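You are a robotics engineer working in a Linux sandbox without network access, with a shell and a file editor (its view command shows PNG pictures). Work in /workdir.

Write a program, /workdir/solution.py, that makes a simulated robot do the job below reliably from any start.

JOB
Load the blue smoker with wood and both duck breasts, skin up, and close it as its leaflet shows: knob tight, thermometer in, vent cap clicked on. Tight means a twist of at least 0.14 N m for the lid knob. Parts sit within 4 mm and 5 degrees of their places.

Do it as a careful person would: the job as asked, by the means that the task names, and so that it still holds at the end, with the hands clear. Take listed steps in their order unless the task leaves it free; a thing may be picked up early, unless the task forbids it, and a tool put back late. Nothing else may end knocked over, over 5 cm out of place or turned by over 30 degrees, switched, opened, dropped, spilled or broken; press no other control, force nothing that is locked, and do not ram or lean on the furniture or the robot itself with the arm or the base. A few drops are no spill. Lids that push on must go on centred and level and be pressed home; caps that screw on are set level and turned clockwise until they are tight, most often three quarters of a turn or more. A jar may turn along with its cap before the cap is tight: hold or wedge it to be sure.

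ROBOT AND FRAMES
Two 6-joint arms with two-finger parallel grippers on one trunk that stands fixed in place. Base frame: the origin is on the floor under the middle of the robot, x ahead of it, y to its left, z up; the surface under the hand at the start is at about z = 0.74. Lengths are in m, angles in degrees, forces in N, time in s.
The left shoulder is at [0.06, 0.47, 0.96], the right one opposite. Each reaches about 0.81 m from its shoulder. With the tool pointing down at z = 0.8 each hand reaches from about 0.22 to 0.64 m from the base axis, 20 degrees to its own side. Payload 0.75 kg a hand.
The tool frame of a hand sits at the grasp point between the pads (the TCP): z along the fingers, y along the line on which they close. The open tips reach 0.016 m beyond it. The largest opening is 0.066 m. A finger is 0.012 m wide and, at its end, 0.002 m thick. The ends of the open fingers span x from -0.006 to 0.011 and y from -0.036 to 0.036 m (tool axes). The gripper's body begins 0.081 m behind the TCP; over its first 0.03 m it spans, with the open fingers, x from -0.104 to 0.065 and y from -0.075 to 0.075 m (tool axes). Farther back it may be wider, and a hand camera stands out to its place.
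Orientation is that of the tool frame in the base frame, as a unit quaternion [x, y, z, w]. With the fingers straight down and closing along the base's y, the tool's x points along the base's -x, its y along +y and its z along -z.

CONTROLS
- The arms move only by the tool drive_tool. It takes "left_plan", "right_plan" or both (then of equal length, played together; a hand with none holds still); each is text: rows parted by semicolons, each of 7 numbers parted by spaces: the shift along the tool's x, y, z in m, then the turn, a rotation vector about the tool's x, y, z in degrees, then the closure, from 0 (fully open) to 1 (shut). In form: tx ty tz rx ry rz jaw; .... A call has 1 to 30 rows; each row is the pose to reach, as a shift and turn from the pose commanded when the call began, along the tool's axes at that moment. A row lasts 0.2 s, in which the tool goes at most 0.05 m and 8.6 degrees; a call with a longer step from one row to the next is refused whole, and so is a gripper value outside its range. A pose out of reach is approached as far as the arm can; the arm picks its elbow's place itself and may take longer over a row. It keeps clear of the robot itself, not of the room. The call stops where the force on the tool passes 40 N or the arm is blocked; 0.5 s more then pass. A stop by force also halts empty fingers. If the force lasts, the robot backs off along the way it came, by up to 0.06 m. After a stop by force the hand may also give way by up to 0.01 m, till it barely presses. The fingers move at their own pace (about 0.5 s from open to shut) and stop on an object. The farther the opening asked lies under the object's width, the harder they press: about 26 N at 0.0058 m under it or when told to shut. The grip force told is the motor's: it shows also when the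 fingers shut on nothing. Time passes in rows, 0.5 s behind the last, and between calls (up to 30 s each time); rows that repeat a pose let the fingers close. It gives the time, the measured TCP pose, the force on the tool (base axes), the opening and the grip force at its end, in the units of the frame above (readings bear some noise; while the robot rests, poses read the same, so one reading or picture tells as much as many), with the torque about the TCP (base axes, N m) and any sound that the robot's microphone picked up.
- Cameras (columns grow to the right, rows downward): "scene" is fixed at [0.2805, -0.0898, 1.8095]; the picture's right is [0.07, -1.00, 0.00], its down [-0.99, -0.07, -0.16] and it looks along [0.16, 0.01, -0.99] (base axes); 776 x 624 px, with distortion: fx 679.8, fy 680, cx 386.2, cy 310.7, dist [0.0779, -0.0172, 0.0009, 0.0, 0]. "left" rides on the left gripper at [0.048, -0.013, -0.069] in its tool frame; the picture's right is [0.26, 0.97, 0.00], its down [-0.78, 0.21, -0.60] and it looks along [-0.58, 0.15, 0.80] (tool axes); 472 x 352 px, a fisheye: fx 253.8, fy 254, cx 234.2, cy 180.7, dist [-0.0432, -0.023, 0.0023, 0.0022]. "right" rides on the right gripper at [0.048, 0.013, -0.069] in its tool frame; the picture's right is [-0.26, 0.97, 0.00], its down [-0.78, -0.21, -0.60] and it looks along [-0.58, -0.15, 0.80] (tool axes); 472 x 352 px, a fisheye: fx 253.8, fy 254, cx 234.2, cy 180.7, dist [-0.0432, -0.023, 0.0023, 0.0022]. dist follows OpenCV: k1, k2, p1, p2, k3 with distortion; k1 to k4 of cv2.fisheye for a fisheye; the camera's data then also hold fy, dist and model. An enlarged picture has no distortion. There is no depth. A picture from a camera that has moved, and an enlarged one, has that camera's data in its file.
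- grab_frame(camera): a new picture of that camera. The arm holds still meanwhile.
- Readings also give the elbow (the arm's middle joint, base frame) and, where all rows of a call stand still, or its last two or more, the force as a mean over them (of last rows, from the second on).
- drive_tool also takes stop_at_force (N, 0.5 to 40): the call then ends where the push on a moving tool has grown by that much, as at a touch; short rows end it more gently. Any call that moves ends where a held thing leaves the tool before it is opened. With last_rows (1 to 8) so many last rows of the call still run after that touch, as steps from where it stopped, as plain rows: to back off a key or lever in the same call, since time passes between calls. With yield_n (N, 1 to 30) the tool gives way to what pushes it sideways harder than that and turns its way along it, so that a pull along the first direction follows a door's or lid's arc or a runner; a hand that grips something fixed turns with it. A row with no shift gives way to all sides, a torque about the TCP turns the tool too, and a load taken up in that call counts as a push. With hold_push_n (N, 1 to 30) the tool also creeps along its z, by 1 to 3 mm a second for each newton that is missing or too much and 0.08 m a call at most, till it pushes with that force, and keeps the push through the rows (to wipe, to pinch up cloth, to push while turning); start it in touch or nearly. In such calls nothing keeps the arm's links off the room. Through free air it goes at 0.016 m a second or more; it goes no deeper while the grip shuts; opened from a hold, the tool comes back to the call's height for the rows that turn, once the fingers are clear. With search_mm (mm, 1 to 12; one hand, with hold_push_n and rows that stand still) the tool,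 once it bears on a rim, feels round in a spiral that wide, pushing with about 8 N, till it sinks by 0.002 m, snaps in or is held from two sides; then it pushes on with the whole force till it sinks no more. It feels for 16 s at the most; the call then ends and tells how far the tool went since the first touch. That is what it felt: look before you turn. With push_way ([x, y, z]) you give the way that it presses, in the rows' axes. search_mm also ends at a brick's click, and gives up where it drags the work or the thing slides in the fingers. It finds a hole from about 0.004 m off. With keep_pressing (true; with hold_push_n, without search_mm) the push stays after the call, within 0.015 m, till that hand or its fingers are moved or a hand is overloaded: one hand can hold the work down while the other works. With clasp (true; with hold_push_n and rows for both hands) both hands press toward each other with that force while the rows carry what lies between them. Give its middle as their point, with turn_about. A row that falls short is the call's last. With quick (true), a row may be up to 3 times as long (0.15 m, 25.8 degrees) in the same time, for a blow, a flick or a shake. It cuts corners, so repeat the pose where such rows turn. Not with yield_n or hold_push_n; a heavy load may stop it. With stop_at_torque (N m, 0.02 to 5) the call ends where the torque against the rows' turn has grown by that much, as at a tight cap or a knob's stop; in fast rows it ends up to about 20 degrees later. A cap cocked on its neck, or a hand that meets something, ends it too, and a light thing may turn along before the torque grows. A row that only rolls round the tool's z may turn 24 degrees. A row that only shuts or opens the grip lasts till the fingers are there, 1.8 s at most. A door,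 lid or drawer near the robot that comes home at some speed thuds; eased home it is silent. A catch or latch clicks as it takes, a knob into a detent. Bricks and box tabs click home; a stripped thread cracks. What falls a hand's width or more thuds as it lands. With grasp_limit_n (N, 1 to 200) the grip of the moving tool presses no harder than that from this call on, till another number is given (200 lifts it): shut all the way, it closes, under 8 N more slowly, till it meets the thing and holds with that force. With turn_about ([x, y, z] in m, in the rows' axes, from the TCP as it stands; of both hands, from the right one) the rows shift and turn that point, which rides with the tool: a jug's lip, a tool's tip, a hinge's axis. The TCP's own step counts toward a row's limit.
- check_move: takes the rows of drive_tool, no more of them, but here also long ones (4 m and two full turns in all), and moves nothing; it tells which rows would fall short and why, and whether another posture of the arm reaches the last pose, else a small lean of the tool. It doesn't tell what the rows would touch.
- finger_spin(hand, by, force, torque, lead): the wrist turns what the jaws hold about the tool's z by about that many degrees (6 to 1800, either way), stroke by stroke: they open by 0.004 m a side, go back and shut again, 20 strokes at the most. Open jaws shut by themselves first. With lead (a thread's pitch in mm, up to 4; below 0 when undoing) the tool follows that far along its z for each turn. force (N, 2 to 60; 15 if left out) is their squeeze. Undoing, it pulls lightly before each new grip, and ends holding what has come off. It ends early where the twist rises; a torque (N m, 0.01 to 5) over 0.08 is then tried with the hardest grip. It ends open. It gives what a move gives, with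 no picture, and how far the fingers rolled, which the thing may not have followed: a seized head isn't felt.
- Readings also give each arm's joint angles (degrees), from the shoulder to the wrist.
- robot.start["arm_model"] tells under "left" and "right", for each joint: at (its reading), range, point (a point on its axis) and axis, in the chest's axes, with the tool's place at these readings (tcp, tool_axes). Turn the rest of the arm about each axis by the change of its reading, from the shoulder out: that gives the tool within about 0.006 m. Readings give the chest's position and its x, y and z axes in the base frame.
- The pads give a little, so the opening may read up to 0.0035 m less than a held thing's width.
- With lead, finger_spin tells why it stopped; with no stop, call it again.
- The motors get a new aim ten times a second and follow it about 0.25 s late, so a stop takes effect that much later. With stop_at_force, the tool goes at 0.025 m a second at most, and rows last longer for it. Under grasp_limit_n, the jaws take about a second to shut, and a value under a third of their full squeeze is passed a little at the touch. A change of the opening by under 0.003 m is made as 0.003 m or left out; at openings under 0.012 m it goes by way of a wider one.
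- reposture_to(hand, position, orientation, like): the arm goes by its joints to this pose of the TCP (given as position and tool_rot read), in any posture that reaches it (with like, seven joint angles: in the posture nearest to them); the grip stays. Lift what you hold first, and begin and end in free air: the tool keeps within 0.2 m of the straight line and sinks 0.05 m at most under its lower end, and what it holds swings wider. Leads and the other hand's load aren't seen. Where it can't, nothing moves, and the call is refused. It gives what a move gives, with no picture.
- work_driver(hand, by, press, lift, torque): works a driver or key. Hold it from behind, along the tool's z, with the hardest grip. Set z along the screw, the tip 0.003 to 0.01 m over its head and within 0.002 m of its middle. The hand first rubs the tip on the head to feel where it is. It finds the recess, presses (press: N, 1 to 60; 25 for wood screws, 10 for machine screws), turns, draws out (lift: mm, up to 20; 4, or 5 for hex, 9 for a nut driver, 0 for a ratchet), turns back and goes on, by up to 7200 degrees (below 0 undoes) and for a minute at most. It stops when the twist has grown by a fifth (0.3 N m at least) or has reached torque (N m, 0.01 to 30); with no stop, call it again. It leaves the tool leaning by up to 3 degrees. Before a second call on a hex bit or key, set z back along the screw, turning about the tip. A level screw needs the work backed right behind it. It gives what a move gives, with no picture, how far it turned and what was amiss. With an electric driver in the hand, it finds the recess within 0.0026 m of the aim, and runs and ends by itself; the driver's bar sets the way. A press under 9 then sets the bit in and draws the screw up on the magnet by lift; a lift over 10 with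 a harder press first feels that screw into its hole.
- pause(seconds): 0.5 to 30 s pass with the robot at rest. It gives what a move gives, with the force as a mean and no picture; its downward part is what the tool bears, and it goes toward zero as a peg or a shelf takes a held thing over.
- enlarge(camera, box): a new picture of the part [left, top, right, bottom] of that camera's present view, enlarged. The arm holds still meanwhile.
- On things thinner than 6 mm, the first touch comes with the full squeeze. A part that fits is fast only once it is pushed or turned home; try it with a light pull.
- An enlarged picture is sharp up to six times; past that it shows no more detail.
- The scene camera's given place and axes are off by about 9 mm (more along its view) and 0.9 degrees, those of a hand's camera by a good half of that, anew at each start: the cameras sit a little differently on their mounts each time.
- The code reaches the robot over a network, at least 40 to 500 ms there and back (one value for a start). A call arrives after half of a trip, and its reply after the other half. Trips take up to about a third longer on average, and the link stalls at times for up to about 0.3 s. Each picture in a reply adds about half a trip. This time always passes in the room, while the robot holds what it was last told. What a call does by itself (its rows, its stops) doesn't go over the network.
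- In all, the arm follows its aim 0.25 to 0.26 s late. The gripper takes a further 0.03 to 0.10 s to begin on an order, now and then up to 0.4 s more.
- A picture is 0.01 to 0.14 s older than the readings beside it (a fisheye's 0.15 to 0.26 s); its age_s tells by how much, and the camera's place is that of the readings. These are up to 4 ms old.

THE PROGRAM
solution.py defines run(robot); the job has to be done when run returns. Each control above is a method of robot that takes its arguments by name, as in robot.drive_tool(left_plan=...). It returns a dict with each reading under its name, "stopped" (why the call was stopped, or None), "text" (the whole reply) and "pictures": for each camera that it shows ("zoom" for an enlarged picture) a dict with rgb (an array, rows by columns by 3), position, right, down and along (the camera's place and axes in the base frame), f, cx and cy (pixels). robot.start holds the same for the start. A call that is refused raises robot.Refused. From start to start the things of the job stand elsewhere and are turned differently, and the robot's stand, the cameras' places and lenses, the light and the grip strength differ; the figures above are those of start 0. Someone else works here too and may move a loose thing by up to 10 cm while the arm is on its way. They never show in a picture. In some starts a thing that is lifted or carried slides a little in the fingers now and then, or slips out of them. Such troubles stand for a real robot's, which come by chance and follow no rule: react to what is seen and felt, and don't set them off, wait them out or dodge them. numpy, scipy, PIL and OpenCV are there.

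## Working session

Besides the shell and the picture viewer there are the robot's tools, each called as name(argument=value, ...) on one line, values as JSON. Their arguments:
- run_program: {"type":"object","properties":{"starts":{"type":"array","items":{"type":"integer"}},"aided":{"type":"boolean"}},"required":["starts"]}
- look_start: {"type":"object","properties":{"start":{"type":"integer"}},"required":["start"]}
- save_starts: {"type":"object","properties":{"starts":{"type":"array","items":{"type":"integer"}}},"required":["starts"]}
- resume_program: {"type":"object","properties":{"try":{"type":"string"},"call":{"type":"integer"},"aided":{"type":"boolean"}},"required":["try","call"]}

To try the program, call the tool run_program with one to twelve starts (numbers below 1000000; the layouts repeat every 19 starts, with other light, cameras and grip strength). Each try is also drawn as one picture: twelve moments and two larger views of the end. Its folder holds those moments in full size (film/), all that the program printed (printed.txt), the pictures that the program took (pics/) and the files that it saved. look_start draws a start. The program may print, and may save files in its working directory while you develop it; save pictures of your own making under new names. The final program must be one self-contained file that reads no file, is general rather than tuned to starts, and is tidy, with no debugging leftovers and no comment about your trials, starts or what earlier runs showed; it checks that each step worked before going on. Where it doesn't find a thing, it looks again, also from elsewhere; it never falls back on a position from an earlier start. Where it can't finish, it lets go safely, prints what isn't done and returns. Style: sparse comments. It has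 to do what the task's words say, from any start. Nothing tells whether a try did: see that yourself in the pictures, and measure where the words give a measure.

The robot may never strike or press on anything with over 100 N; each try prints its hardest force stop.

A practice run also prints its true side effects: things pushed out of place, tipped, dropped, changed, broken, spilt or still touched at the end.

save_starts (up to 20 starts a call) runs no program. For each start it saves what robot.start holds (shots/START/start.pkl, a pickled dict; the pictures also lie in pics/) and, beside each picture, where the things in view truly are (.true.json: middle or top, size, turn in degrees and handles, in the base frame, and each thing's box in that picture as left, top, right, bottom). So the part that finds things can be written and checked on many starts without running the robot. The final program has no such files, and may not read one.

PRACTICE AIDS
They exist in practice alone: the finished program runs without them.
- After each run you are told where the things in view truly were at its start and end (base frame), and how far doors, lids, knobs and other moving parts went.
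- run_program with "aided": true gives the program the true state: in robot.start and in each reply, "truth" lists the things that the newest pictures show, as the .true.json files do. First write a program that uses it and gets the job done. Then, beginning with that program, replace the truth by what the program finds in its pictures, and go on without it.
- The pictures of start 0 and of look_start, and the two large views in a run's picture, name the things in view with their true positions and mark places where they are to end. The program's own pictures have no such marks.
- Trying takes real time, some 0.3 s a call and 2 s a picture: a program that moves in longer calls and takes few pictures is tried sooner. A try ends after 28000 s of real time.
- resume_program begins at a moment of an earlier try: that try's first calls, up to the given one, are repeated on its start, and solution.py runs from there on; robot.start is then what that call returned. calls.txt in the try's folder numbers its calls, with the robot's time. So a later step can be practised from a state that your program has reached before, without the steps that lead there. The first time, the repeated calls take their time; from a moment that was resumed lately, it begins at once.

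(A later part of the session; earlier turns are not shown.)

```bash
cd /workdir && cat src/a_geometry.py src/b_camera.py src/c_models.py
```

```text
"""Loads and closes the duck smoker. Lengths are in mm, angles in degrees."""
import itertools
import re
from contextlib import suppress
from functools import lru_cache

import cv2
import numpy as np
from numpy.linalg import inv, norm
from scipy.ndimage import median_filter
from scipy.spatial import ConvexHull
from scipy.spatial.transform import Rotation

EX, EY, EZ = np.eye(3)
TABLE = 740.0
DOWN = np.diag([-1.0, 1.0, -1.0])


class Trouble(Exception):
    """A step did not work out."""


# ---------------------------------------------------------------- geometry

def turn(vector):
    return cv2.Rodrigues(np.radians(np.asarray(vector, float)))[0]


def turn_of(R):
    return np.degrees(Rotation.from_matrix(R[:3, :3]).as_rotvec())


def rx(angle):
    c, s = np.cos(np.radians(angle)), np.sin(np.radians(angle))
    return np.array([[1, 0, 0], [0, c, -s], [0, s, c]])


def ry(angle):
    c, s = np.cos(np.radians(angle)), np.sin(np.radians(angle))
    return np.array([[c, 0, s], [0, 1, 0], [-s, 0, c]])


def rz(angle):
    c, s = np.cos(np.radians(angle)), np.sin(np.radians(angle))
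    return np.array([[c, -s, 0], [s, c, 0], [0, 0, 1]])


def wrap(angle, period=360):
    return (angle + period / 2) % period - period / 2


def unit(v):
    return v / (norm(v, axis=-1, keepdims=True) + 1e-12)


def pose(position=(0, 0, 0), R=np.eye(3)):
    T = np.eye(4)
    T[:3, :3], T[:3, 3] = R, position
    return T


def flat(x, y, yaw, z=TABLE):
    return pose([x, y, z], rz(yaw))


def yaw_of(T):
    return np.degrees(np.arctan2(T[1, 0] - T[0, 1], T[0, 0] + T[1, 1]))


def tilt_of(T):
    return np.degrees(np.arccos(np.clip(T[2, 2], -1, 1)))


def is_tipped(T):
    return tilt_of(T) > 45


def apply(T, points):
    return np.asarray(points, float) @ T[:3, :3].T + T[:3, 3]


def nudge(T, step):
    return pose(T[:3, 3] + step[:3], turn(step[3:]) @ T[:3, :3])


def between(A, B):
    return np.r_[B[:3, 3] - A[:3, 3], turn_of(B[:3, :3] @ A[:3, :3].T)]


def raised(T, height):
    return pose(T[:3, 3] + height * EZ, T[:3, :3])


def at_height(T, z):
    return raised(T, z - T[2, 3])


def creases_of(hull):
    """The ends of a hull's edges, the faces on their two sides and the cosine between these."""
    face, slot = np.nonzero(hull.neighbors > np.arange(len(hull.neighbors))[:, None])
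    faces = face, hull.neighbors[face, slot]
    ends = [hull.points[hull.simplices[face, (slot + k) % 3]] for k in (1, 2)]
    return ends, faces, (hull.equations[faces[0], :3] * hull.equations[faces[1], :3]).sum(1)


class Solid:
    """The convex hull of some corners."""

    def __init__(self, corners):
        self.corners = np.array(corners, float)
        self.hull = ConvexHull(self.corners)
        self.planes = np.unique(self.hull.equations.round(4), axis=0)

    def wire(self):
        ends, _, cosine = creases_of(self.hull)
        return np.vstack([np.linspace(a, b, int(norm(b - a) / 6) + 2) for a, b, c in zip(*ends, cosine) if c < 0.999])

    def gap(self, points):
        return (points @ self.planes[:, :3].T + self.planes[:, 3]).max(-1)

    def crossing(self, eye, points, grow):
        """Where the rays to the points enter (1 is the point itself); inf if they miss."""
        height = self.planes[:, :3] @ eye + self.planes[:, 3] - grow
        rate = (points - eye) @ self.planes[:, :3].T + 1e-9
        t = -height / rate
        enter, leave = np.where(rate < 0, t, 0).max(1), np.where(rate > 0, t, np.inf).min(1)
        return np.where(enter < leave, enter, np.inf)


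class Body:
    """A rigid shape made of solids."""

    def __init__(self, solids):
        self.solids = solids
        self.wire = np.unique(np.vstack([solid.wire() for solid in solids]).round(1), axis=0)
        self.low, self.high = self.wire.min(0), self.wire.max(0)
        self.middle, self.radius = (self.low + self.high) / 2, norm(self.high - self.low) / 2

    def lowest(self, T):
        return (self.wire @ T[2, :3]).min() + T[2, 3]

    def lying(self, R, x, y, z):
        """The pose turned by R with the middle over a point and the lowest corner at height z."""
        return pose(np.r_[[x, y] - (R @ self.middle)[:2], z - self.lowest(pose(R=R))], R)

    def gap_to(self, points, far):
        points = points[((points > self.low - far) & (points < self.high + far)).all(1)]
        return min([far] + [solid.gap(points).min() for solid in self.solids if len(points)])

    def gap(self, T, other, U, far=30):
        """About the distance between this body at T and another at U, up to far."""
        into = inv(U) @ T
        if norm(apply(into, self.middle) - other.middle) > self.radius + other.radius + far:
            return far
        return min(other.gap_to(apply(into, self.wire), far), self.gap_to(apply(inv(into), other.wire), far))


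def heights(points, layout):
    """The height of the topmost surface over some points of the table; layout lists (body, pose)."""
    eye, points = np.r_[points[0, :2], 1e5], np.c_[points[:, :2], np.full(len(points), TABLE)]
    hits = [solid.crossing(apply(inv(T), eye), apply(inv(T), points), 0) for body, T in layout for solid in body.solids]
    return eye[2] + np.minimum(1, np.min(hits, 0)) * (TABLE - eye[2])


def box(xs, ys, zs):
    return Solid(list(itertools.product(xs, ys, zs)))


def slab(a, b, z0, z1):
    return box((-a, a), (-b, b), (z0, z1))


def drum(r, z0, z1, y=0):
    return Solid([rz(a) @ [r, 0, z] + y * EY for a in range(0, 360, 30) for z in (z0, z1)])


# ---------------------------------------------------------------- pictures

def sample(image, pixels, mode=cv2.INTER_LINEAR):
    pixels = pixels.astype("f4")
    return cv2.remap(image, pixels[..., 0], pixels[..., 1], mode, borderMode=cv2.BORDER_CONSTANT)


class Shot:
    """A picture as brightness, blueness and greenness, with its lens and place."""

    def __init__(self, data):
        self.lens = data
        u, _, v = np.linalg.svd(np.c_[data["right"], data["down"], data["along"]])
        self.T = pose(np.array(data["position"]) * 1000, u @ v)
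        self.size = np.array(data["rgb"].shape[1::-1])
        r, g, b = np.moveaxis(cv2.GaussianBlur(data["rgb"].astype("f4"), (0, 0), 0.7), 2, 0)
        total = r + g + b + 30
        self.tones = np.dstack([np.log(total) / 2, 1.5 * (b - r) / total, (2 * g - r - b) / total])
        self.free = np.pad(np.ones(self.size[::-1] - 6, "u1"), 3)
        self.fisheye = data.get("model") == "fisheye"
        if self.fisheye:
            y, x = np.mgrid[:self.size[1], :self.size[0]]
            radius = np.hypot(x - data["cx"], y - data["cy"]).astype(int)
            lit = np.bincount(radius.ravel(), total.ravel() > 100) / np.maximum(1, np.bincount(radius.ravel()))
            self.free[radius > np.nonzero(lit > 0.15)[0].max(initial=200) - 8] = 0

    def project(self, points):
        lens = self.lens
        x, y, z = np.moveaxis((np.asarray(points, float) - self.T[:3, 3]) @ self.T[:3, :3], -1, 0)
        if self.fisheye:
            r = np.hypot(x, y) + 1e-9
            t, k = np.arctan2(r, z), lens["dist"]
            q = np.minimum(t * t, 2)
            gain = t * (1 + q * (k[0] + q * (k[1] + q * (k[2] + q * k[3])))) / r
            a, b = x * gain, y * gain
        else:
            a, b = x / np.maximum(z, 1), y / np.maximum(z, 1)
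            if "dist" in lens:
                q, k = np.minimum(a * a + b * b, 2), lens["dist"]
                gain = 1 + q * (k[0] + q * (k[1] + q * k[4]))
                a, b = (a * gain + 2 * k[2] * a * b + k[3] * (q + 2 * a * a),
                        b * gain + k[2] * (q + 2 * b * b) + 2 * k[3] * a * b)
        return np.stack([lens["f"] * a + lens["cx"], lens.get("fy", lens["f"]) * b + lens["cy"]], -1)

    def hide(self, T, solid, margin):
        """Masks the pixels that a solid covers, with a margin in mm."""
        corners = apply(T, solid.corners)
        cloud = (corners[:, None] + corners[None]).reshape(-1, 3) / 2
        depth = (cloud - self.T[:3, 3]) @ self.T[:3, 2]
        if (depth > 5).sum() < 3:
            return
        hull = cv2.convexHull(np.clip(self.project(cloud[depth > 5]), -5000, 5000).astype("i4"))
        reach = margin * self.lens["f"] / max(60, norm(corners.mean(0) - self.T[:3, 3]))
        cv2.fillConvexPoly(self.free, hull, 0)
        cv2.polylines(self.free, [hull], True, 0, int(2 * reach) + 1)


def fit_edges(shot, edges_at, T0, spread, rounds=3):
    """Fits a model's edges to a picture, starting from T0 with the covariance spread.

    Returns the step from T0, its information matrix, and the share and number of edge points matched.
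    """
    rng = np.random.default_rng(0)
    root = np.linalg.cholesky(spread + 1e-8 * np.eye(6))
    z, doubt = np.zeros(6), np.eye(6) * 1.5
    for stage in range(rounds + 2):
        T = nudge(T0, root @ z)
        edges = edges_at(T)
        points = apply(T, edges[:, :3])
        u = shot.project(points)
        seen = sample(shot.free, np.r_[u, [[0, 0]]][None], cv2.INTER_NEAREST)[0, :-1] > 0
        if seen.sum() < 8:
            return np.zeros(6), np.zeros((6, 6)), 0.0, 0
        edges, points, u = edges[seen], points[seen], u[seen]
        tangent = unit(shot.project(points + 0.1 * edges[:, 3:6] @ T[:3, :3].T) - u)
        normal = np.c_[-tangent[:, 1], tangent[:, 0]]
        normal *= np.sign(((shot.project(points + 0.1 * edges[:, 6:9] @ T[:3, :3].T) - u) * normal).sum(1))[:, None]
        J = np.stack([((shot.project(apply(nudge(T, d / 100), edges[:, :3])) - u) * normal).sum(1) * 100
                      for d in np.eye(6)], 1)
        A, index = J @ root, np.arange(len(u))
        reach = np.clip(1.5 * np.sqrt(((A @ doubt) * A).sum(1)), 3, 10)[:, None, None] * np.linspace(-1, 1, 7)[:, None]
        weight = edges[:, 12] * sample(shot.free, u[:, None] + normal[:, None] * reach, cv2.INTER_NEAREST).all(1) + 1e-6
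        searching = stage < rounds
        pitch = max(0.5, np.sqrt(np.mean(((A @ doubt) * A).sum(1))) / 8) if searching else 0.5
        half = 28 if searching else 10
        offsets = np.arange(-half - 2, half + 3) * pitch
        lines = u[:, None] + normal[:, None] * offsets[:, None]
        profile = sample(cv2.GaussianBlur(shot.tones, (0, 0), min(pitch, 12)) if pitch > 0.8 else shot.tones, lines)
        slope, cue = profile[:, 4:] - profile[:, :-4], edges[:, None, 9:12]
        free = sample(shot.free, lines, cv2.INTER_NEAREST)
        free, size = free[:, 4:] * free[:, :-4], norm(slope, axis=2)
        response = size * np.where(cue.any(2), 0.1 + np.maximum((unit(slope) * cue).sum(2), 0) ** 2, 1) * free
        if searching:
            score = np.where(free > 0, response / (response + 0.15), 0.15) * weight[:, None]
            score = cv2.GaussianBlur(score.astype("f4"), (7, 1), 1.2, sigmaY=0.01)
            crowd = rng.standard_normal((3000, 6)) @ np.linalg.cholesky(doubt).T
            for _ in range(5):
                bins = np.clip(np.rint(crowd @ A.T / pitch).astype(int) + half, 0, 2 * half)
                merit = score[index, bins].sum(1) / weight.sum() - 0.004 * ((crowd + z) ** 2).sum(1)
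                best = crowd[np.argsort(-merit)[:60]]
                scatter = np.linalg.cholesky(np.cov(best.T) * 0.3 + doubt * 1e-5)
                crowd = np.r_[best, best[rng.integers(0, 60, 900)] + rng.standard_normal((900, 6)) @ scatter.T]
            z = z + best[0]
            doubt = inv(inv(doubt) + A.T @ A / len(A) * 6 / max(2 * pitch, 1.2) ** 2)
            continue
        k = np.clip((response * np.exp(-0.08 * offsets[2:-2] ** 2)).argmax(1), 1, 2 * half - 1)
        for _ in range(2):
            rises = [response[index, k + s] > response[index, k] for s in (1, -1)]
            k = np.clip(k + rises[0] - rises[1], 1, 2 * half - 1)
        left, peak, right = (response[index, k + s] for s in (-1, 0, 1))
        shift = (k - half + np.clip((right - left) / (4 * peak - 2 * left - 2 * right + 1e-6), -1, 1)) * pitch
        trust, step = weight * peak ** 2 / (peak ** 2 + 0.04 ** 2), np.zeros(6)
        slack = max(0.7, 0.25 * shot.lens["f"] / norm(T[:3, 3] - shot.T[:3, 3]))
        for _ in range(8):
            miss = (shift - A @ step) / slack
            w = trust / (1 + miss ** 2) ** 2 / (2 * slack) ** 2
            step = np.linalg.solve(A.T @ (A * w[:, None]) + np.eye(6), A.T @ (w * shift) - z)
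        z = z + step
    matched = trust * (abs(miss) < 1.7)
    DBG.append((shot, u + normal * (A @ step)[:, None], matched / weight))  # DEV
    return root @ z, J.T @ (J * w[:, None]), matched.sum() / weight.sum(), int((matched > weight / 2).sum())


# ---------------------------------------------------------------- shapes of the things
# A thing's frame is at the middle of its foot. An edge row holds a point, its tangent, the way
# inward, the change of tone expected on going inward (or zeros) and a weight.

WOOD, BLUE, STEEL, BLACK = (0, -0.26, 0), (-0.15, 0.44, 0.06), (0, 0, 0), (-0.45, 0, 0)
WHITE, RED, SKIN, WIRE = (0.15, -0.03, 0), (-0.1, -0.74, -0.5), (0.05, -0.25, -0.05), (0.3, 0, 0)
ANY, DARKER, LIGHTER = (0, 0, 0), (-1, 0, 0), (1, 0, 0)


def edge_rows(points, tangents, inward, cue, weight):
    parts = (tangents, inward, cue)
    return np.c_[points, np.hstack([np.broadcast_to(p, points.shape) for p in parts]), np.full(len(points), weight)]


def line(a, b, inward, cue=ANY, weight=1.0, count=20):
    return edge_rows(np.linspace(a, b, count), unit(np.subtract(b, a)), inward, cue, weight)


def ring(centre, radius, cue, weight=1.0, count=24):
    out = np.array([rz(a)[:, 0] for a in np.arange(count) * 360 / count])
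    return edge_rows(centre + radius * out, np.cross(EZ, out), -out, cue, weight)


class Outline:
    """The rim, and the sharp edges inside it, of a convex shape as seen from a point."""

    def __init__(self, corners, tone, count, weight=1.0, creases=0.0):
        hull = ConvexHull(corners)
        self.tone, self.count, self.weight, self.creases = tone, count, weight, creases
        self.middle, self.planes = hull.points[hull.vertices].mean(0), hull.equations
        self.ends, self.faces, cosine = creases_of(hull)
        self.sharp = cosine < 0.5

    def edges(self, eye):
        front = self.planes[:, :3] @ eye + self.planes[:, 3] > 0
        one, other = front[self.faces[0]], front[self.faces[1]]
        rim = one != other
        use = rim | (one & other & self.sharp & (self.creases > 0))
        a, b, rim = self.ends[0][use], self.ends[1][use], rim[use]
        if not len(a):
            return np.zeros((0, 13))
        length = norm(unit(a - eye) - unit(b - eye), axis=1)
        total = np.cumsum(length)
        at = (np.arange(self.count) + 0.5) / self.count * total[-1]
        k = np.searchsorted(total, at)
        points = b[k] + (a[k] - b[k]) * ((total[k] - at) / length[k])[:, None]
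        rows = edge_rows(points, unit(b[k] - a[k]), unit(self.middle - points), ANY, self.weight)
        rows[rim[k], 9:12] = np.nan
        rows[~rim[k], 12] *= self.creases
        return rows


def lathe(profile, y=0):
    return np.array([rz(a) @ [r, 0, z] + y * EY for a in range(0, 360, 9) for r, z in profile])


def stack(levels, corner=0.0):
    """Corners of rounded rectangles given as half length, half width and height."""
    return np.array([np.r_[np.sign(rz(a)[:2, 0]) * [x - corner, y - corner], z] + corner * rz(a)[:, 0]
                     for a in np.add.outer([0, 90, 180, 270], [1, 45, 89]).ravel() for x, y, z in levels])


def breast(profile, power=2.7):
    t = np.radians(np.arange(0, 360, 7.5))
    x, y = (np.sign(v) * abs(v) ** (2 / power) for v in (np.cos(t), np.sin(t)))
    return np.vstack([np.c_[x * a, y * b, np.full(len(t), z)] for a, b, z in profile])


class Kind(Body):
    def __init__(self, size, tone, solids, outlines, marks=()):
        super().__init__(solids)
        self.size, self.tone, self.outlines = np.array(size, float), tone, outlines
        self.marks = np.vstack([np.zeros((0, 13)), *marks])


def grid_wires():
    thin, thick = (lathe([(r, -1), (r, 1)])[::3] for r in (0.95, 1.5))
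    wires = [Outline((thin * [1, 1, 56])[:, [2, 0, 1]] + [0, 12.07 * k, 2.6], WIRE, 8, 0.3) for k in range(-7, 8) if k]
    for half, far, order in ((54, 97, [2, 0, 1]), (88, 61.9, [0, 2, 1])):
        wires += [Outline((thick * [1, 1, half])[:, order] + np.array([s * far, 1.6, 0])[order], WIRE, 36)
                  for s in (-1, 1)]
    return wires


PAN_WALLS = [part for s in (-1, 1) for part in (box((s * 65, s * 68), (-103, 103), (0, 62)),
                                                box((-68, 68), (s * 100, s * 103), (0, 62)),
                                                box((s * 60, s * 65), (-81, 81), (42, 46.5)))]
COLLAR, GROMMET = -70.1, 83.3
BLOCK = np.array([[s * x * k, s * y * k, z] for x, y in ((15.95, 12.45), (-14.4, 14)) for s in (-1, 1)
                  for k, z in ((0.98, 0.1), (1, 16.8))])
KINDS = {
    "pan": Kind((136, 206, 62), BLUE, PAN_WALLS + [slab(66, 101, 0, 3)],
                [Outline(stack([(66.9, 101.9, 2.6), (68, 103, 6.6), (68, 103, 61.2)], 5), BLUE, 160)]),
    "lid": Kind((136, 206, 52), BLUE,
                [slab(63, 98, 0, 7), slab(67, 102, 7, 39.5), drum(3, 40, 52), drum(8, 40, 52, COLLAR),
                 drum(8, 40, 48, GROMMET)],
                [Outline(stack([(68, 103, 7.2), (68, 103, 37.5), (66, 101, 40)], 5.5), BLUE, 140),
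                 Outline(lathe([(8, 40), (8, 47), (7, 48)], GROMMET), BLACK, 24),
                 Outline(lathe([(8, 40), (8, 52)], COLLAR), STEEL, 20, 0.6),
                 Outline(lathe([(3, 40), (3, 52)]), STEEL, 12, 0.6)],
                [ring([0, COLLAR, 52], 5.3, DARKER, 0.6, 16)]),
    "guard": Kind((112, 188, 37), STEEL,
                  [slab(55, 93, 0, 26.5), slab(6, 50, 26, 37), box((-56, 56), (91, 94), (26, 30.5)),
                   box((-56, 56), (-94, -91), (26, 30.5))],
                  [Outline(stack([(56, 94, 26.8), (56, 94, 30)]), STEEL, 120),
                   Outline(stack([(6, 50, 26.5), (6, 50, 35), (4, 48, 37)]), STEEL, 40, 0.7)]),
    "grid": Kind((127, 197, 30), STEEL, [slab(62, 97, 0, 1), slab(20, 1.5, 2, 30)],
                 grid_wires() + [Outline(stack([(19.8, 1.3, 3), (19.8, 1.3, 29.3)]), WOOD, 30, 0.7, 1)]),
    "block": Kind((32, 28, 17), WOOD, [Solid(BLOCK)], [Outline(BLOCK, WOOD, 72, creases=1)]),
    "duck": Kind((112, 50, 26), SKIN, [Solid(breast([(55, 24, 0), (55, 24, 14), (35, 13, 25)])[::3])],
                 [Outline(breast([(52.6, 22.2, 0), (55.6, 25.2, 6), (55.6, 25.2, 11), (53.2, 22.8, 18.6),
                                  (39.6, 16.2, 24.5)]), SKIN, 80)]),
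    "knob": Kind((36, 36, 28), BLACK, [drum(17.5, 14, 27.5), drum(10, 0, 14)],
                 [Outline(lathe([(15, 14.1), (16.9, 15.1), (17.7, 17), (17.7, 25), (16.8, 27), (15, 27.8)]), BLACK, 60),
                  Outline(lathe([(10, 0), (10, 14)]), BLACK, 24, 0.7)]),
    "cap": Kind((24, 24, 17), RED, [drum(12, 0, 17)],
                [Outline(lathe([(11.9, 0), (11.9, 15.3), (11.4, 16.4), (10.3, 16.9)]), RED, 50)],
                [ring([0, 0, -0.2], 8.3, DARKER, count=24)]),
    "thermometer": Kind((36, 36, 53), STEEL, [drum(18, 40, 52.4), drum(2, 0, 40)],
                        [Outline(lathe([(18, 40), (18, 52.4)]), STEEL, 30, 0.4),
                         Outline(lathe([(2, 0), (2, 34)]), STEEL, 24, 0.6)],
                        [ring([0, 0, 52.4], 17.8, LIGHTER, count=48), ring([0, 0, 52.8], 1.7, DARKER, count=10)]),
    "stand": Kind((80, 44, 40), WOOD, [slab(40, 22, 0, 40)],
                  [Outline(stack([(40, 22, 0), (40, 22, 40)]), WOOD, 110, creases=1)]),
    "board": Kind((280, 66, 8), WHITE, [slab(140, 33, 0, 8)],
                  [Outline(stack([(140, 33, 0.5), (140, 33, 7.5)], 2), WHITE, 140)]),
}

# The leaflet's steps: the sort of part, what bears it, and its place along and above that.
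SLOTS = [("block", "pan", 56, 3.3), ("block", "pan", 0, 3.3), ("block", "pan", -56, 3.3), ("guard", "pan", 0, 3.3),
         ("grid", "pan", 0, 46.5), ("duck", "pan", 46.6, 49.5), ("duck", "pan", -46.6, 49.5), ("lid", "pan", 0, 55),
         ("knob", "lid", 0, 44), ("cap", "lid", COLLAR, 41.5), ("thermometer", "lid", GROMMET, 14)]

TIP = np.array([2.7, 0, 16])
HAND_BODY = [box((-25, 38), (-75, 75), (-108, -81)), box((-104, -30), (-23, 23), (-140, -92)),
             box((-30, 32), (-32, 32), (-215, -100)), box((38, 68), (-27, 27), (-92, -65))]
HOUSING = Body(HAND_BODY)
PLATFORM = Body([box((100, 182), (-560, 560), (TABLE, 835))])


def finger_solids(width):
    """The two fingers, each as a blade and a knuckle, in the tool frame."""
    blade = [(-2.1, 0, 16), (7.5, 0, 16), (-2.1, 2.2, 16), (7.5, 2.2, 16),
             (-26, 6, -50), (21, 6, -50), (-26, 30, -50), (21, 30, -50)]
    knuckle = [(x, y, z) for x, z in ((18, -35), (30, -47), (28, -60), (20, -81), (-22, -81), (-27, -50))
               for y in (6, 26 if z > -55 else 38)]
    return [Solid((np.array(part) + width / 2 * EY) * [1, s, 1]) for part in (blade, knuckle) for s in (-1, 1)]


@lru_cache(None)
def hand_body(width):
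    return Body(finger_solids(width) + HAND_BODY)


def finger_edges(width):
    rows = []
    for s in (-1, 1):
        y, out = s * (width / 2 + 0.12), s * EY
        inner, outer = np.array([-0.36, s * 0.1, -1]), np.array([0.2, s * 0.43, -1])
        rows += [line([-1, y, 16.1], [5, y, 16.1], out - EZ, DARKER, count=8),
                 line([-2.1, y, 16] + 3 * inner, [-2.1, y, 16] + 50 * inner, out, DARKER, count=24),
                 line([7.5, y + s * 2.15, 16] + 2 * outer, [7.5, y + s * 2.15, 16] + 30 * outer, -EX, DARKER)]
    return np.vstack(rows)


def visible_edges(kind, T, eye, others):
    """The edges of a thing at T that the eye can see; others lists (kind, pose) of the things around."""
    local = apply(inv(T), eye)
    parts = [outline.edges(local) for outline in kind.outlines]
    tones = np.vstack([np.tile(o.tone, (len(p), 1)) for o, p in zip(kind.outlines, parts)] + [kind.marks[:, :3]])
    rows = np.vstack(parts + [kind.marks])
    behind, nearest = np.tile(np.array(WOOD), (len(rows), 1)), np.full(len(rows), np.inf)
    clear = np.ones(len(rows), bool)
    for other, place in [(kind, T)] + others:
        into = inv(place) @ T
        start, points = apply(into, local), apply(into, rows[:, :3])
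        slack = 3 / norm(points - start, axis=1)
        for solid in other.solids:
            t = solid.crossing(start, points, -0.8 if place is T else 0.3)
            clear &= t > 1 - slack
            behind[t < nearest], nearest = other.tone, np.minimum(t, nearest)
    contrast = tones - behind
    rim = np.isnan(rows[:, 9])
    rows[rim, 9:12] = (unit(contrast) * (norm(contrast, axis=1, keepdims=True) > 0.2))[rim]
    return rows[clear]
```

```bash
cd /workdir && cat src/d_belief.py src/e_arm.py src/f_world.py
```

```text
# ---------------------------------------------------------------- arm geometry

UPPER, BEND, FORE, HAND = 305.85, 11.227, 300.0, 199.7


def chain(side, q):
    """The tool's pose, and a point on and the direction of each joint's axis."""
    waist = rz(q[0])
    forearm = waist @ ry(q[1] + q[2])
    rolled = forearm @ rz(q[3])
    tool = rolled @ ry(q[4]) @ rz(q[5])
    shoulder = np.array([60, 470 * side, 960.0])
    elbow = shoulder + UPPER * (waist @ ry(q[1] + BEND))[:, 2]
    wrist = elbow + FORE * forearm[:, 2]
    return (pose(wrist + HAND * tool[:, 2], tool), np.array([shoulder, shoulder, elbow, wrist, wrist, wrist]),
            np.array([EZ, waist[:, 1], waist[:, 1], forearm[:, 2], rolled[:, 1], tool[:, 2]]))


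def fk(side, q):
    return chain(side, q)[0]


def jacobian(side, q):
    T, points, axes = chain(side, q)
    return np.r_[np.radians(np.cross(axes, T[:3, 3] - points).T), axes.T]


def ik(side, T):
    w = T[:3, 3] - HAND * T[:3, 2] - [60, 470 * side, 960]
    cosine = (w @ w - UPPER ** 2 - FORE ** 2) / (2 * UPPER * FORE)
    if abs(cosine) >= 1:
        return None
    bend = np.arccos(cosine)
    upper = np.arctan2(np.hypot(w[0], w[1]), w[2]) - np.arctan2(FORE * np.sin(bend), UPPER + FORE * cosine)
    waist, upper, bend = np.degrees([np.arctan2(w[1], w[0]), upper, bend])
    M = (rz(waist) @ ry(upper + bend)).T @ T[:3, :3]
    wrist = [np.arctan2(M[1, 2], M[0, 2]), np.arccos(np.clip(M[2, 2], -1, 1)), np.arctan2(M[2, 1], -M[2, 0])]
    return np.r_[waist, upper - BEND, bend + BEND, np.degrees(wrist)]


def joint_loads(side, q):
    """How much of the arm's weight each joint bears, about 1 at full stretch."""
    outward = fk(side, q)[:3, 2] @ rz(q[0])[:, 0]
    upper, fore = np.sin(np.radians([q[1] + BEND, q[1] + q[2]]))
    return np.array([0, 0.6 * upper + 0.4 * fore + 0.1 * outward, fore + 0.25 * outward, 0, outward, 0])


# ---------------------------------------------------------------- estimation

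class Belief:
    """An extended Kalman filter over named vectors and poses."""

    def __init__(self):
        self.value, self.slots, self.cov = {}, {}, np.zeros((0, 0))

    def __getitem__(self, name):
        return self.value[name]

    def save(self):
        return dict(self.value), self.cov.copy()

    def restore(self, saved):
        self.value, self.cov = dict(saved[0]), saved[1].copy()

    def moved(self, name, step):
        value = self.value[name]
        return nudge(value, step) if value.ndim == 2 else value + step

    def put(self, name, value, sd):
        """Sets a block afresh, independent of all others."""
        if name not in self.slots:
            self.slots[name] = np.arange(len(sd)) + len(self.cov)
            self.cov = np.pad(self.cov, (0, len(sd)))
        slot = self.slots[name]
        self.value[name] = value
        self.cov[slot], self.cov[:, slot] = 0, 0
        self.cov[slot, slot] = np.square(sd)

    def blur(self, name, sd):
        self.cov[self.slots[name], self.slots[name]] += np.square(sd)

    def fade(self, name, keep, sd):
        slot = self.slots[name]
        self.value[name] = self.value[name] * keep
        self.cov[slot] *= keep
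        self.cov[:, slot] *= keep
        self.blur(name, np.sqrt(1 - keep ** 2) * np.array(sd))

    def slope(self, function, names):
        """A pose that depends on the named blocks, and its derivative."""
        T, H = function(), np.zeros((6, len(self.cov)))
        for name in set(names):
            saved = self.value[name]
            for column, step in zip(self.slots[name], np.eye(len(self.slots[name])) * 1e-3):
                self.value[name] = self.moved(name, step)
                H[:, column] = between(T, function()) * 1e3
                self.value[name] = saved
        return T, H

    def derive(self, name, function, names, sd):
        """Replaces a pose by a function of the present state."""
        T, H = self.slope(function, names)
        slot, cross = self.slots[name], H @ self.cov
        self.cov[slot], self.cov[:, slot] = cross, cross.T
        self.cov[np.ix_(slot, slot)] = cross @ H.T + np.diag(np.square(sd))
        self.value[name] = T

    def absorb(self, H, spread, step, information):
        """Takes in a step that was fitted with spread as its prior."""
        gain = self.cov @ H.T
        change = gain @ np.linalg.solve(spread, step)
        self.cov = self.cov - gain @ np.linalg.solve(information @ spread + np.eye(len(step)), information) @ gain.T
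        self.cov = (self.cov + self.cov.T) / 2
        self.value = {name: self.moved(name, change[slot]) for name, slot in self.slots.items()}

    def measure(self, H, miss, sd):
        spread = H @ self.cov @ H.T + np.diag(np.square(sd))
        self.absorb(H, spread, miss, np.eye(len(miss)) * 1e6)



# ---------------------------------------------------------------- arm control

# Reading minus command of each joint once it has moved up, or down, its range.
LAG = np.array([[-0.14, 0.12], [0.41, 3.35], [-0.1, 0.8], [-0.15, 0.15], [-0.22, 0.34], [-0.33, 0.28]])
GIVE = np.array([0.23, 0.24, 0.24, 0.5, 0.5, 0.5])  # degrees per N m
LEARNING = np.array([0.35, 0.7, 0.5, 0.3, 0.3, 0.3])
LIMITS = np.array([[-165, -95, 24, -165, 8, -172], [165, 65, 172, 165, 123, 172]])
DRIFT = [1, 1, 1, 0.25, 0.25, 0.25]
OPEN = 66


class Stopped(Trouble):
    """A move ended early."""


class Arm:
    """One arm, with its friction and with the errors of its readings as parts of the belief."""

    def __init__(self, robot, belief, name):
        self.robot, self.belief, self.name = robot, belief, name
        self.side = side = 1 if name == "left" else -1
        self.signs = np.array([-side, 1, 1, -side, 1, -side])
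        self.blocks = [(name, part) for part in ("zero", "flex", "tool", "drift")]
        belief.put(self.blocks[0], np.zeros(6), [1.2, 1.5, 1.5, 3, 2.5, 2.5])
        belief.put(self.blocks[1], np.zeros(6), [0.8] * 6)
        belief.put(self.blocks[2], np.eye(4), [2, 2, 3, 0.4, 0.4, 0.4])
        belief.put(self.blocks[3], np.zeros(6), DRIFT)
        self.mount = name, "mount"
        axes = np.c_[[0.256 * side, 0.9667, 0], [-0.7756, 0.2054 * side, -0.5969], [-0.577, 0.1528 * side, 0.8023]]
        belief.put(self.mount, pose([47.8, -12.6 * side, -70], turn(turn_of(axes))), [4, 4, 4, 0.35, 0.35, 0.35])
        self.q, self.held, self.hold, self.jaw, self.parked, self.synced = None, None, None, 0.0, False, False
        self.clicked = False
        self.way, self.extra, self.load = np.zeros(6, int), np.zeros((6, 2)), np.zeros(3)
        self.read(robot.start)
        self.aim = self.q - self.lag(self.q)

    def read(self, reply):
        name = self.name
        T = pose(np.array(reply[name + "_position"]) * 1000, Rotation.from_quat(reply[name + "_tool_rot"]).as_matrix())
        q = np.delete(reply[name + "_joint angles"], 2) * self.signs
        J = jacobian(self.side, q)
        q = q + np.linalg.solve(J.T @ J + 1.3 * np.eye(6), J.T @ between(fk(self.side, q), T))
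        if self.q is not None:
            self.belief.fade(self.blocks[3], np.exp(-norm((q - self.q) * [1, 1, 1, 0.6, 0.6, 0.4]) / 40), DRIFT)
        self.q, self.reply, self.width = q, reply, reply[name + "_gripper_width"] * 1000
        self.clicked |= bool(re.search("heard:.*(snap|click)", reply.get("text", "")))

    def twist(self):
        """The torque that resists a clockwise turn, in N m."""
        return -self.place()[:3, 2] @ self.reply[self.name + "_torque"]

    def place(self, q=None):
        """Where the tool truly is at these readings."""
        zero, flex, tool, drift = (self.belief[block] for block in self.blocks)
        q = self.q if q is None else q
        return nudge(fk(self.side, q + zero + flex * joint_loads(self.side, q)) @ tool, drift)

    def camera(self):
        return self.place() @ self.belief[self.mount]

    def joints_for(self, T):
        zero, flex, tool, drift = (self.belief[block] for block in self.blocks)
        q = ik(self.side, nudge(T, -drift) @ inv(tool))
        if q is not None:
            q = q - zero - flex * joint_loads(self.side, q - zero)
            if ((q > LIMITS[0]) & (q < LIMITS[1])).all():
                return q
        return None

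    def lag(self, q, way=None):
        way, scale = self.way if way is None else way, np.ones(6)
        scale[1:3] = np.maximum(0.2, joint_loads(self.side, q)[1:3])
        torque = np.degrees(self.load @ jacobian(self.side, q)[:3]) / 1000
        return LAG[range(6), way] * scale + self.extra[range(6), way] + GIVE * torque

    def path(self, A, B, step=25):
        """Readings along a straight, eased move, turning whichever way the wrist allows."""
        yaw = yaw_of(B[:3, :3] @ A[:3, :3].T)
        rest, shift = turn_of(rz(-yaw) @ B[:3, :3] @ A[:3, :3].T), B[:3, 3] - A[:3, 3]
        for angle in (yaw, yaw - np.copysign(360, yaw)):
            count = int(1.5 * max(norm(shift), 3.5 * abs(angle), 3.5 * norm(rest)) / step) + 2
            t = np.linspace(0, 1, count + 1)
            path = [self.joints_for(pose(A[:3, 3] + s * shift, rz(s * angle) @ turn(s * rest) @ A[:3, :3]))
                    for s in t * t * (3 - 2 * t)]
            if all(q is not None for q in path) and abs(np.diff(path, axis=0)).max() < 25:
                return path[1:]
        return None

    def play(self, aims, **options):
        """Sends commanded joint angles as rows."""
        for first in range(0, len(aims), 30):
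            origin, part = inv(fk(self.side, self.aim)), aims[first:first + 30]
            steps = [origin @ fk(self.side, q) for q in part]
            rows = "; ".join(" ".join(f"{v:.6f}" for v in (*D[:3, 3] / 1000, *turn_of(D), self.jaw)) for D in steps)
            self.read(self.robot.drive_tool(**{self.name + "_plan": rows}, **options))
            self.aim, self.parked = part[-1], False
            trace("play", self.name, len(part), "dev", self.q - self.aim, "F", np.array(self.reply[self.name + "_contact_force"]), "w", round(self.width, 1), options, brief(self.reply))  # DEV
            if self.reply["stopped"] or "out of reach" in self.reply["text"]:
                self.lose_aim()
                raise Stopped(f"the {self.name} arm stopped: {self.reply['stopped'] or 'out of reach'}")

    def lose_aim(self):
        self.aim, self.synced = self.q - [0, 1.8, 0.3, 0, 0, 0], False

    def relax(self):
        """Takes the strain off the arm, so that it stays put when it lets go."""
        self.load, self.extra = np.zeros(3), np.zeros((6, 2))
        self.play(list(np.linspace(self.aim, self.q - (self.lag(self.q, 0) + self.lag(self.q, 1)) / 2, 4)[1:]))

    def follow(self, path, learn=True, **options):
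        """Moves the readings along a path, commanding each joint ahead by its friction."""
        last, aims, asked = self.q, [self.aim], np.zeros(6, bool)
        for k, q in enumerate(path):
            way = self.way
            moves = abs((path[min(2, len(path) - 1)] if k < 2 else q) - last) > 0.04
            self.way = np.where(moves, (path[min(2, len(path) - 1)] if k < 2 else q) < last, way)
            stages = [self.q, q] if k == 0 and (way != self.way).any() else [q]
            last, asked = np.where(moves & (k > 1), q, last), asked | moves
            for stage in stages:
                aim = np.where(asked, stage - self.lag(stage), aims[-1])
                step = between(fk(self.side, aims[-1]), fk(self.side, aim))
                aims += list(np.linspace(aims[-1], aim, int(max(norm(step[:3]) / 45, norm(step[3:]) / 8)) + 2)[1:])
        before = self.q  # DEV
        self.play(aims[1:] + aims[-1:], **options)
        pickle.dump((self.side, before, np.array(path), np.array(aims), self.q, self.way.copy(), asked, learn, self.held and self.held.sort), open("moves.pkl", "ab"))  # DEV
        if learn and self.synced:
            self.extra[range(6), self.way] += np.clip(self.q - path[-1], -1.5, 1.5) * asked * LEARNING
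        elif learn:
            self.aim = self.aim + (self.q - path[-1]) * asked
        trace("  miss", between(self.place(path[-1]), self.place()), "q", self.q - path[-1], "way", self.way)  # DEV

    def go(self, T, step=25, **options):
        path = self.path(self.place(), T, step)
        if path is None:
            raise Trouble(f"the {self.name} arm cannot reach {T[:3, 3].round()}")
        self.follow(path, **options)

    def joints_to_shift(self, point, miss, spared=()):
        """The change of the joints that shifts a point of the tool, sparing the shoulder and elbow, which stick."""
        weight, cost = np.array([1, 1, 0.5, 0.8, 0.8, 0.8]), np.array([0.5, 0.5, 1.0, 0.2, 0.2, 0.2])
        J, cost[list(spared)] = jacobian(self.side, self.q), 1e3
        J[:3] += np.radians(np.cross(J[3:].T, self.place()[:3, :3] @ point).T)
        J = J * weight[:, None]
        for _ in range(3):
            change = np.linalg.solve(J.T @ J + np.diag(cost ** 2), J.T @ (miss * weight))
            cost[abs(change) < [0.04, 0.12, 0.45, 0, 0, 0]] = 1e3
        return change

    def creep(self, T, point=TIP, stir=0.0, **options):
        """A short move of a point of the tool, which may circle on its way; returns how far it stays off."""
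        miss = between(self.place() @ pose(point), T @ pose(point))
        count = 28 if stir else int(norm(miss[:3]) / 3) + 1
        t = np.linspace(0, 1, count + 1)[1:, None]
        path = self.q + t * self.joints_to_shift(point, miss)
        if stir:
            circle = [self.joints_to_shift(point, stir * axis, (1, 2)) for axis in np.eye(6)[:2]]
            path += np.minimum(1, 8 * np.minimum(t, 1 - t)) * np.c_[np.cos(20 * t), np.sin(20 * t)] @ circle
        self.follow(list(path), **options)
        return between(self.place() @ pose(point), T @ pose(point))

    def press(self, force, **options):
        """Pushes straight down for a while."""
        rows = "; ".join([f"0 0 0 0 0 0 {self.jaw}"] * 12)
        self.read(self.robot.drive_tool(**{self.name + "_plan": rows}, hold_push_n=force,
                                        push_way=list(-self.place()[2, :3]), **options))
        trace("press", self.name, force, options, "at", self.place()[:3, 3], "F", np.array(self.reply[self.name + "_contact_force"]), brief(self.reply))  # DEV
        self.lose_aim()

    def roll(self, angle, step, **options):
        """Turns the last joint alone; tells whether it went all the way."""
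        count = int(abs(angle) / step) + 1
        try:
            self.play([self.aim + np.eye(6)[5] * angle * (k + 1) / count for k in range(count)], **options)
        except Stopped:
            return False
        return True

    def settle(self, T, tolerance=0.5, point=TIP):
        miss = between(self.place() @ pose(point), T @ pose(point))
        for _ in range(3):
            if norm(miss[:2]) < tolerance and abs(miss[2]) < 1 + tolerance and norm(miss[3:]) < 1.3:
                break
            miss = self.creep(T, point)

    def jump(self, T):
        """Goes through free air by the joints, which also sets the command anew."""
        q = self.joints_for(T)
        if q is None:
            raise Trouble(f"the {self.name} arm cannot reach {T[:3, 3].round()}")
        self.way, self.extra = (q < self.q) * 1, np.zeros((6, 2))
        aim = q - self.lag(q)
        goal = fk(self.side, aim)
        self.read(self.robot.reposture_to(hand=self.name, position=list(goal[:3, 3] / 1000),
                                          orientation=list(Rotation.from_matrix(goal[:3, :3]).as_quat()),
                                          like=list(np.insert(aim * self.signs, 2, 0))))
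        self.aim, self.parked, self.synced = aim, False, True
        trace("jump", self.name, T[:3, 3], "q", q, "miss", self.q - q, brief(self.reply))  # DEV
        if self.reply["stopped"]:
            self.lose_aim()
            raise Stopped(f"the {self.name} arm stopped: {self.reply['stopped']}")

    def open(self, width=OPEN):
        self.jaw = 1 - min(width, OPEN) / OPEN
        self.play([self.aim] * 3, grasp_limit_n=200)

    def shut(self, force):
        self.jaw = 1.0
        self.play([self.aim] * 5, grasp_limit_n=force)


# ---------------------------------------------------------------- the things and how they are seen

MISTAKES = {"block": [flat(0, 0, 90, 0)], "grid": [flat(0, -12, 0, 0), flat(0, 12, 0, 0)]}


class Thing:
    """A thing whose pose is kept relative to what bears it: the table, another thing or an arm."""

    def __init__(self, belief, name):
        self.belief, self.name, self.sort = belief, name, name.split()[0]
        self.kind, self.parent, self.found = KINDS[self.sort], None, False
        self.slot, self.origin, self.last, self.tries = None, None, None, 0
        belief.put(name, flat(400, 0, 0), [100] * 6)

    @property
    def blocks(self):
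        return [self.name] + (self.parent.blocks if self.parent else [])

    def place(self):
        return self.parent.place() @ self.belief[self.name] if self.parent else self.belief[self.name]

    def known(self):
        return self.found and (not isinstance(self.parent, Thing) or self.parent.known())

    def rides(self, other):
        return self is other or self.parent is other or (isinstance(self.parent, Thing) and self.parent.rides(other))

    def lose(self):
        self.last, self.found = self.place(), False

    def attach(self, parent, relative, sd):
        self.parent, self.found = parent, True
        self.belief.put(self.name, relative, sd)

    def rest(self, parent, z, shift, spin):
        """Takes the thing to stand level at a height in its new parent's frame."""
        T = inv(parent.place()) @ self.place() if parent else self.place()
        self.attach(parent, flat(*T[:2, 3], yaw_of(T), z), [shift, shift, 0.3, 0.2, 0.2, spin])


class World:
    def __init__(self, robot):
        self.robot, self.belief = robot, Belief()
        self.things = {name: Thing(self.belief, name) for name in (
            "lid", "pan", "stand", "thermometer", "cap", "guard", "grid", "board", "duck 1", "duck 2", "knob",
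            "block 1", "block 2", "block 3")}
        self.belief.put("scene", np.eye(4), [8, 8, 12, 0.7, 0.7, 0.7])
        self.arms = [Arm(robot, self.belief, name) for name in ("left", "right")]
        self.overview = Shot(robot.start["pictures"]["scene"])
        self.scene_mount = self.overview.T

    def known(self):
        return [thing for thing in self.things.values() if thing.known()]

    def scene_camera(self):
        error = self.belief["scene"]
        return pose(self.scene_mount[:3, 3] + error[:3, 3], error[:3, :3] @ self.scene_mount[:3, :3])

    def fit(self, shot, camera, blocks, subject, edges_at, size, slack=1.0, wanted=0.4):
        """Fits a subject's edges to a picture and takes the result in if enough of them match."""
        shot.T = start = camera()
        T, H = self.belief.slope(lambda: start @ inv(camera()) @ subject.place(), blocks + subject.blocks)
        ray = np.r_[T[:3, 3] - start[:3, 3], 0, 0, 0] * 0.3 / size
        spread = H @ self.belief.cov @ H.T + slack ** 2 * (np.diag([0.25] * 3 + [20 / size] * 3) ** 2 + np.outer(ray, ray))
        rounds = 4 if np.trace(spread[:3, :3]) > 30 or np.trace(spread[3:, 3:]) > 12 else 2
        step, information, share, count = fit_edges(shot, edges_at, T, spread, rounds)
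        good = share > wanted and count > (12 if share > 0.5 else 20)
        trace("  fit", subject.name, "ok" if good else "BAD", round(share, 2), count, step, "sd", np.sqrt(np.diag(spread))) if count or subject.name == self.focus else 0  # DEV
        if good:
            self.belief.absorb(H, spread, step, information)
            shot.T = camera()
        return share if good or (wanted > 1 and count > 12) else 0

    def around(self, thing):
        return [(other.kind, other.place()) for other in self.known()
                if other is not thing and norm((other.place() - thing.place())[:3, 3]) < 330]

    def fit_thing(self, shot, camera, blocks, thing, wanted=0.4):
        eye, others = camera()[:3, 3], self.around(thing)
        return self.fit(shot, camera, blocks, thing, lambda T: visible_edges(thing.kind, T, eye, others),
                        thing.kind.size[:2].max(), 3 if thing.sort == "duck" else 1, wanted)

    def locate(self, shot, camera, blocks, thing, wanted=0.4, doubts=(0, 4, 11)):
        """Fits a thing as well as can be, trying with more doubt and from the poses it is easily mistaken for."""
        belief, loose = self.belief, isinstance(thing.parent, Arm)
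        before = best = belief.save()
        most = 0
        scale = np.array([1, 0.25, 1, 0.3, 1.5, 0.3] if loose else [1, 1, 0, 0, 0, 1])
        for doubt in doubts:
            for mistake in [np.eye(4)] + MISTAKES.get(thing.sort, []) * (thing.parent is None):
                belief.restore(before)
                belief.value[thing.name] = belief[thing.name] @ mistake
                belief.blur(thing.name, doubt * scale)
                if doubt and not loose and len(blocks) > 1:
                    belief.blur(blocks[3], np.multiply(DRIFT, 2))
                share = self.fit_thing(shot, camera, blocks, thing, wanted)
                if share > (max(most + 0.15, 0.6) if doubt and loose else most + (0.08 if doubt and most else 0.02)):
                    most, best = share, belief.save()
            if most > (0.5 if loose else 0.72) or (doubt and (most or not loose)):
                break
        belief.restore(best)
        shot.T = camera()
        return most

    def align(self, shot, camera, blocks, things):
        """Fits several things as one, which finds a camera's pose from far off."""
        anchor, eye, parts = things[0], camera()[:3, 3], []
        for thing in things:
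            into = inv(anchor.place()) @ thing.place()
            rows = visible_edges(thing.kind, thing.place(), eye, self.around(thing))
            parts.append(np.c_[apply(into, rows[:, :3]), rows[:, 3:6] @ into[:3, :3].T, rows[:, 6:9] @ into[:3, :3].T,
                               rows[:, 9:]][::2])
        return self.fit(shot, camera, blocks, anchor, lambda T: np.vstack(parts), 300, 6, 0.3)

    def in_view(self, shot, thing):
        """The share of a thing's edges that a picture can show."""
        T, eye = thing.place(), shot.T[:3, 3]
        points = apply(T, visible_edges(thing.kind, T, eye, self.around(thing))[:, :3])
        seen = sample(shot.free, np.r_[shot.project(points), [[0, 0]]][None], cv2.INTER_NEAREST).sum()
        return seen / max(1, len(visible_edges(thing.kind, T, eye, [])))

    def look(self, arm, *things):
        """Looks with a hand's camera at what it holds, at these things and at landmarks; returns the shares matched."""
        shot = Shot(self.robot.grab_frame(camera=arm.name)["pictures"][arm.name])
        blocks, shares = arm.blocks + [arm.mount], {}
        trace("look", arm.name, "#%d" % mark(shot), "at", arm.place()[:3, 3], "q", arm.q); self.focus = things[0].name if things else None  # DEV
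        if not arm.held and arm.width > OPEN - 3:
            self.fit(shot, arm.camera, blocks, arm, lambda T: finger_edges(arm.width), 200, 0.5, 0.6)
        shot.T = arm.camera()
        for finger in finger_solids(arm.width):
            shot.hide(arm.place(), finger, 1.2)
        if arm.held:
            shares[arm.held] = self.locate(shot, arm.camera, blocks, arm.held, 0.3)
            for solid in arm.held.kind.solids:
                shot.hide(arm.held.place(), solid, 2)
        marks = [thing for thing in self.known() if not thing.rides(arm) and self.in_view(shot, thing) > 0.3]
        marks.sort(key=lambda thing: norm(thing.place()[:3, 3] - shot.T[:3, 3]) / thing.kind.size[:2].max() ** 0.5)
        _, H = self.belief.slope(arm.camera, blocks)
        if marks and np.trace((H @ self.belief.cov @ H.T)[3:, 3:]) > 3:
            self.align(shot, arm.camera, blocks, marks)
        for thing in [thing for thing in marks if thing not in things and thing.sort != "duck"][:3]:
            self.fit_thing(shot, arm.camera, blocks, thing, 0.55)
        for thing in things:
            shares[thing] = self.locate(shot, arm.camera, blocks, thing)
        keep(shot)  # DEV
        self.shot = shot
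        return shares

    def hide_arms(self, shot):
        for arm in self.arms:
            _, points, _ = chain(arm.side, arm.q)
            for solid in hand_body(round(arm.width)).solids:
                shot.hide(arm.place(), solid, 10)
            for a, b in ((points[1], points[2]), (points[2], points[3])):
                shot.hide(np.eye(4), Solid(np.vstack([end + slab(40, 40, -40, 40).corners for end in (a, b)])), 10)

    def zoom(self, points, margin):
        """An enlarged scene picture around some points."""
        self.overview.T = self.scene_camera()
        pixels = self.overview.project(points)
        low, high = pixels.min(0) - margin * 0.65, pixels.max(0) + margin * 0.65
        grow = np.maximum(0, 110 - (high - low)) / 2
        low, high = np.clip([low - grow, high + grow], 0, self.overview.size)
        if (high - low).min() < 20:
            return None
        shot = Shot(self.robot.enlarge(camera="scene", box=[int(v) for v in (*low, *high)])["pictures"]["zoom"])
        shot.T = self.scene_camera()
        self.hide_arms(shot)
        trace("zoom", "#%d" % mark(shot)); self.focus = None  # DEV
        return shot

    def look_from_above(self, *things):
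        shot = self.zoom(np.vstack([apply(thing.place(), thing.kind.wire) for thing in things]), 25)
        shares = {thing: self.fit_thing(shot, self.scene_camera, ["scene"], thing, 0.5) if shot else 0 for thing in things}
        keep(shot)  # DEV
        return shares

    def layout(self, *without):
        """The bodies around, with their poses, but for some things and what they bear."""
        return [(PLATFORM, np.eye(4))] + [(thing.kind, thing.place()) for thing in self.known()
                                          if not any(thing.rides(other) for other in without)]


def clearance(body, T, layout, far=30):
    return min([far] + [body.gap(T, other, U, far) for other, U in layout])
```

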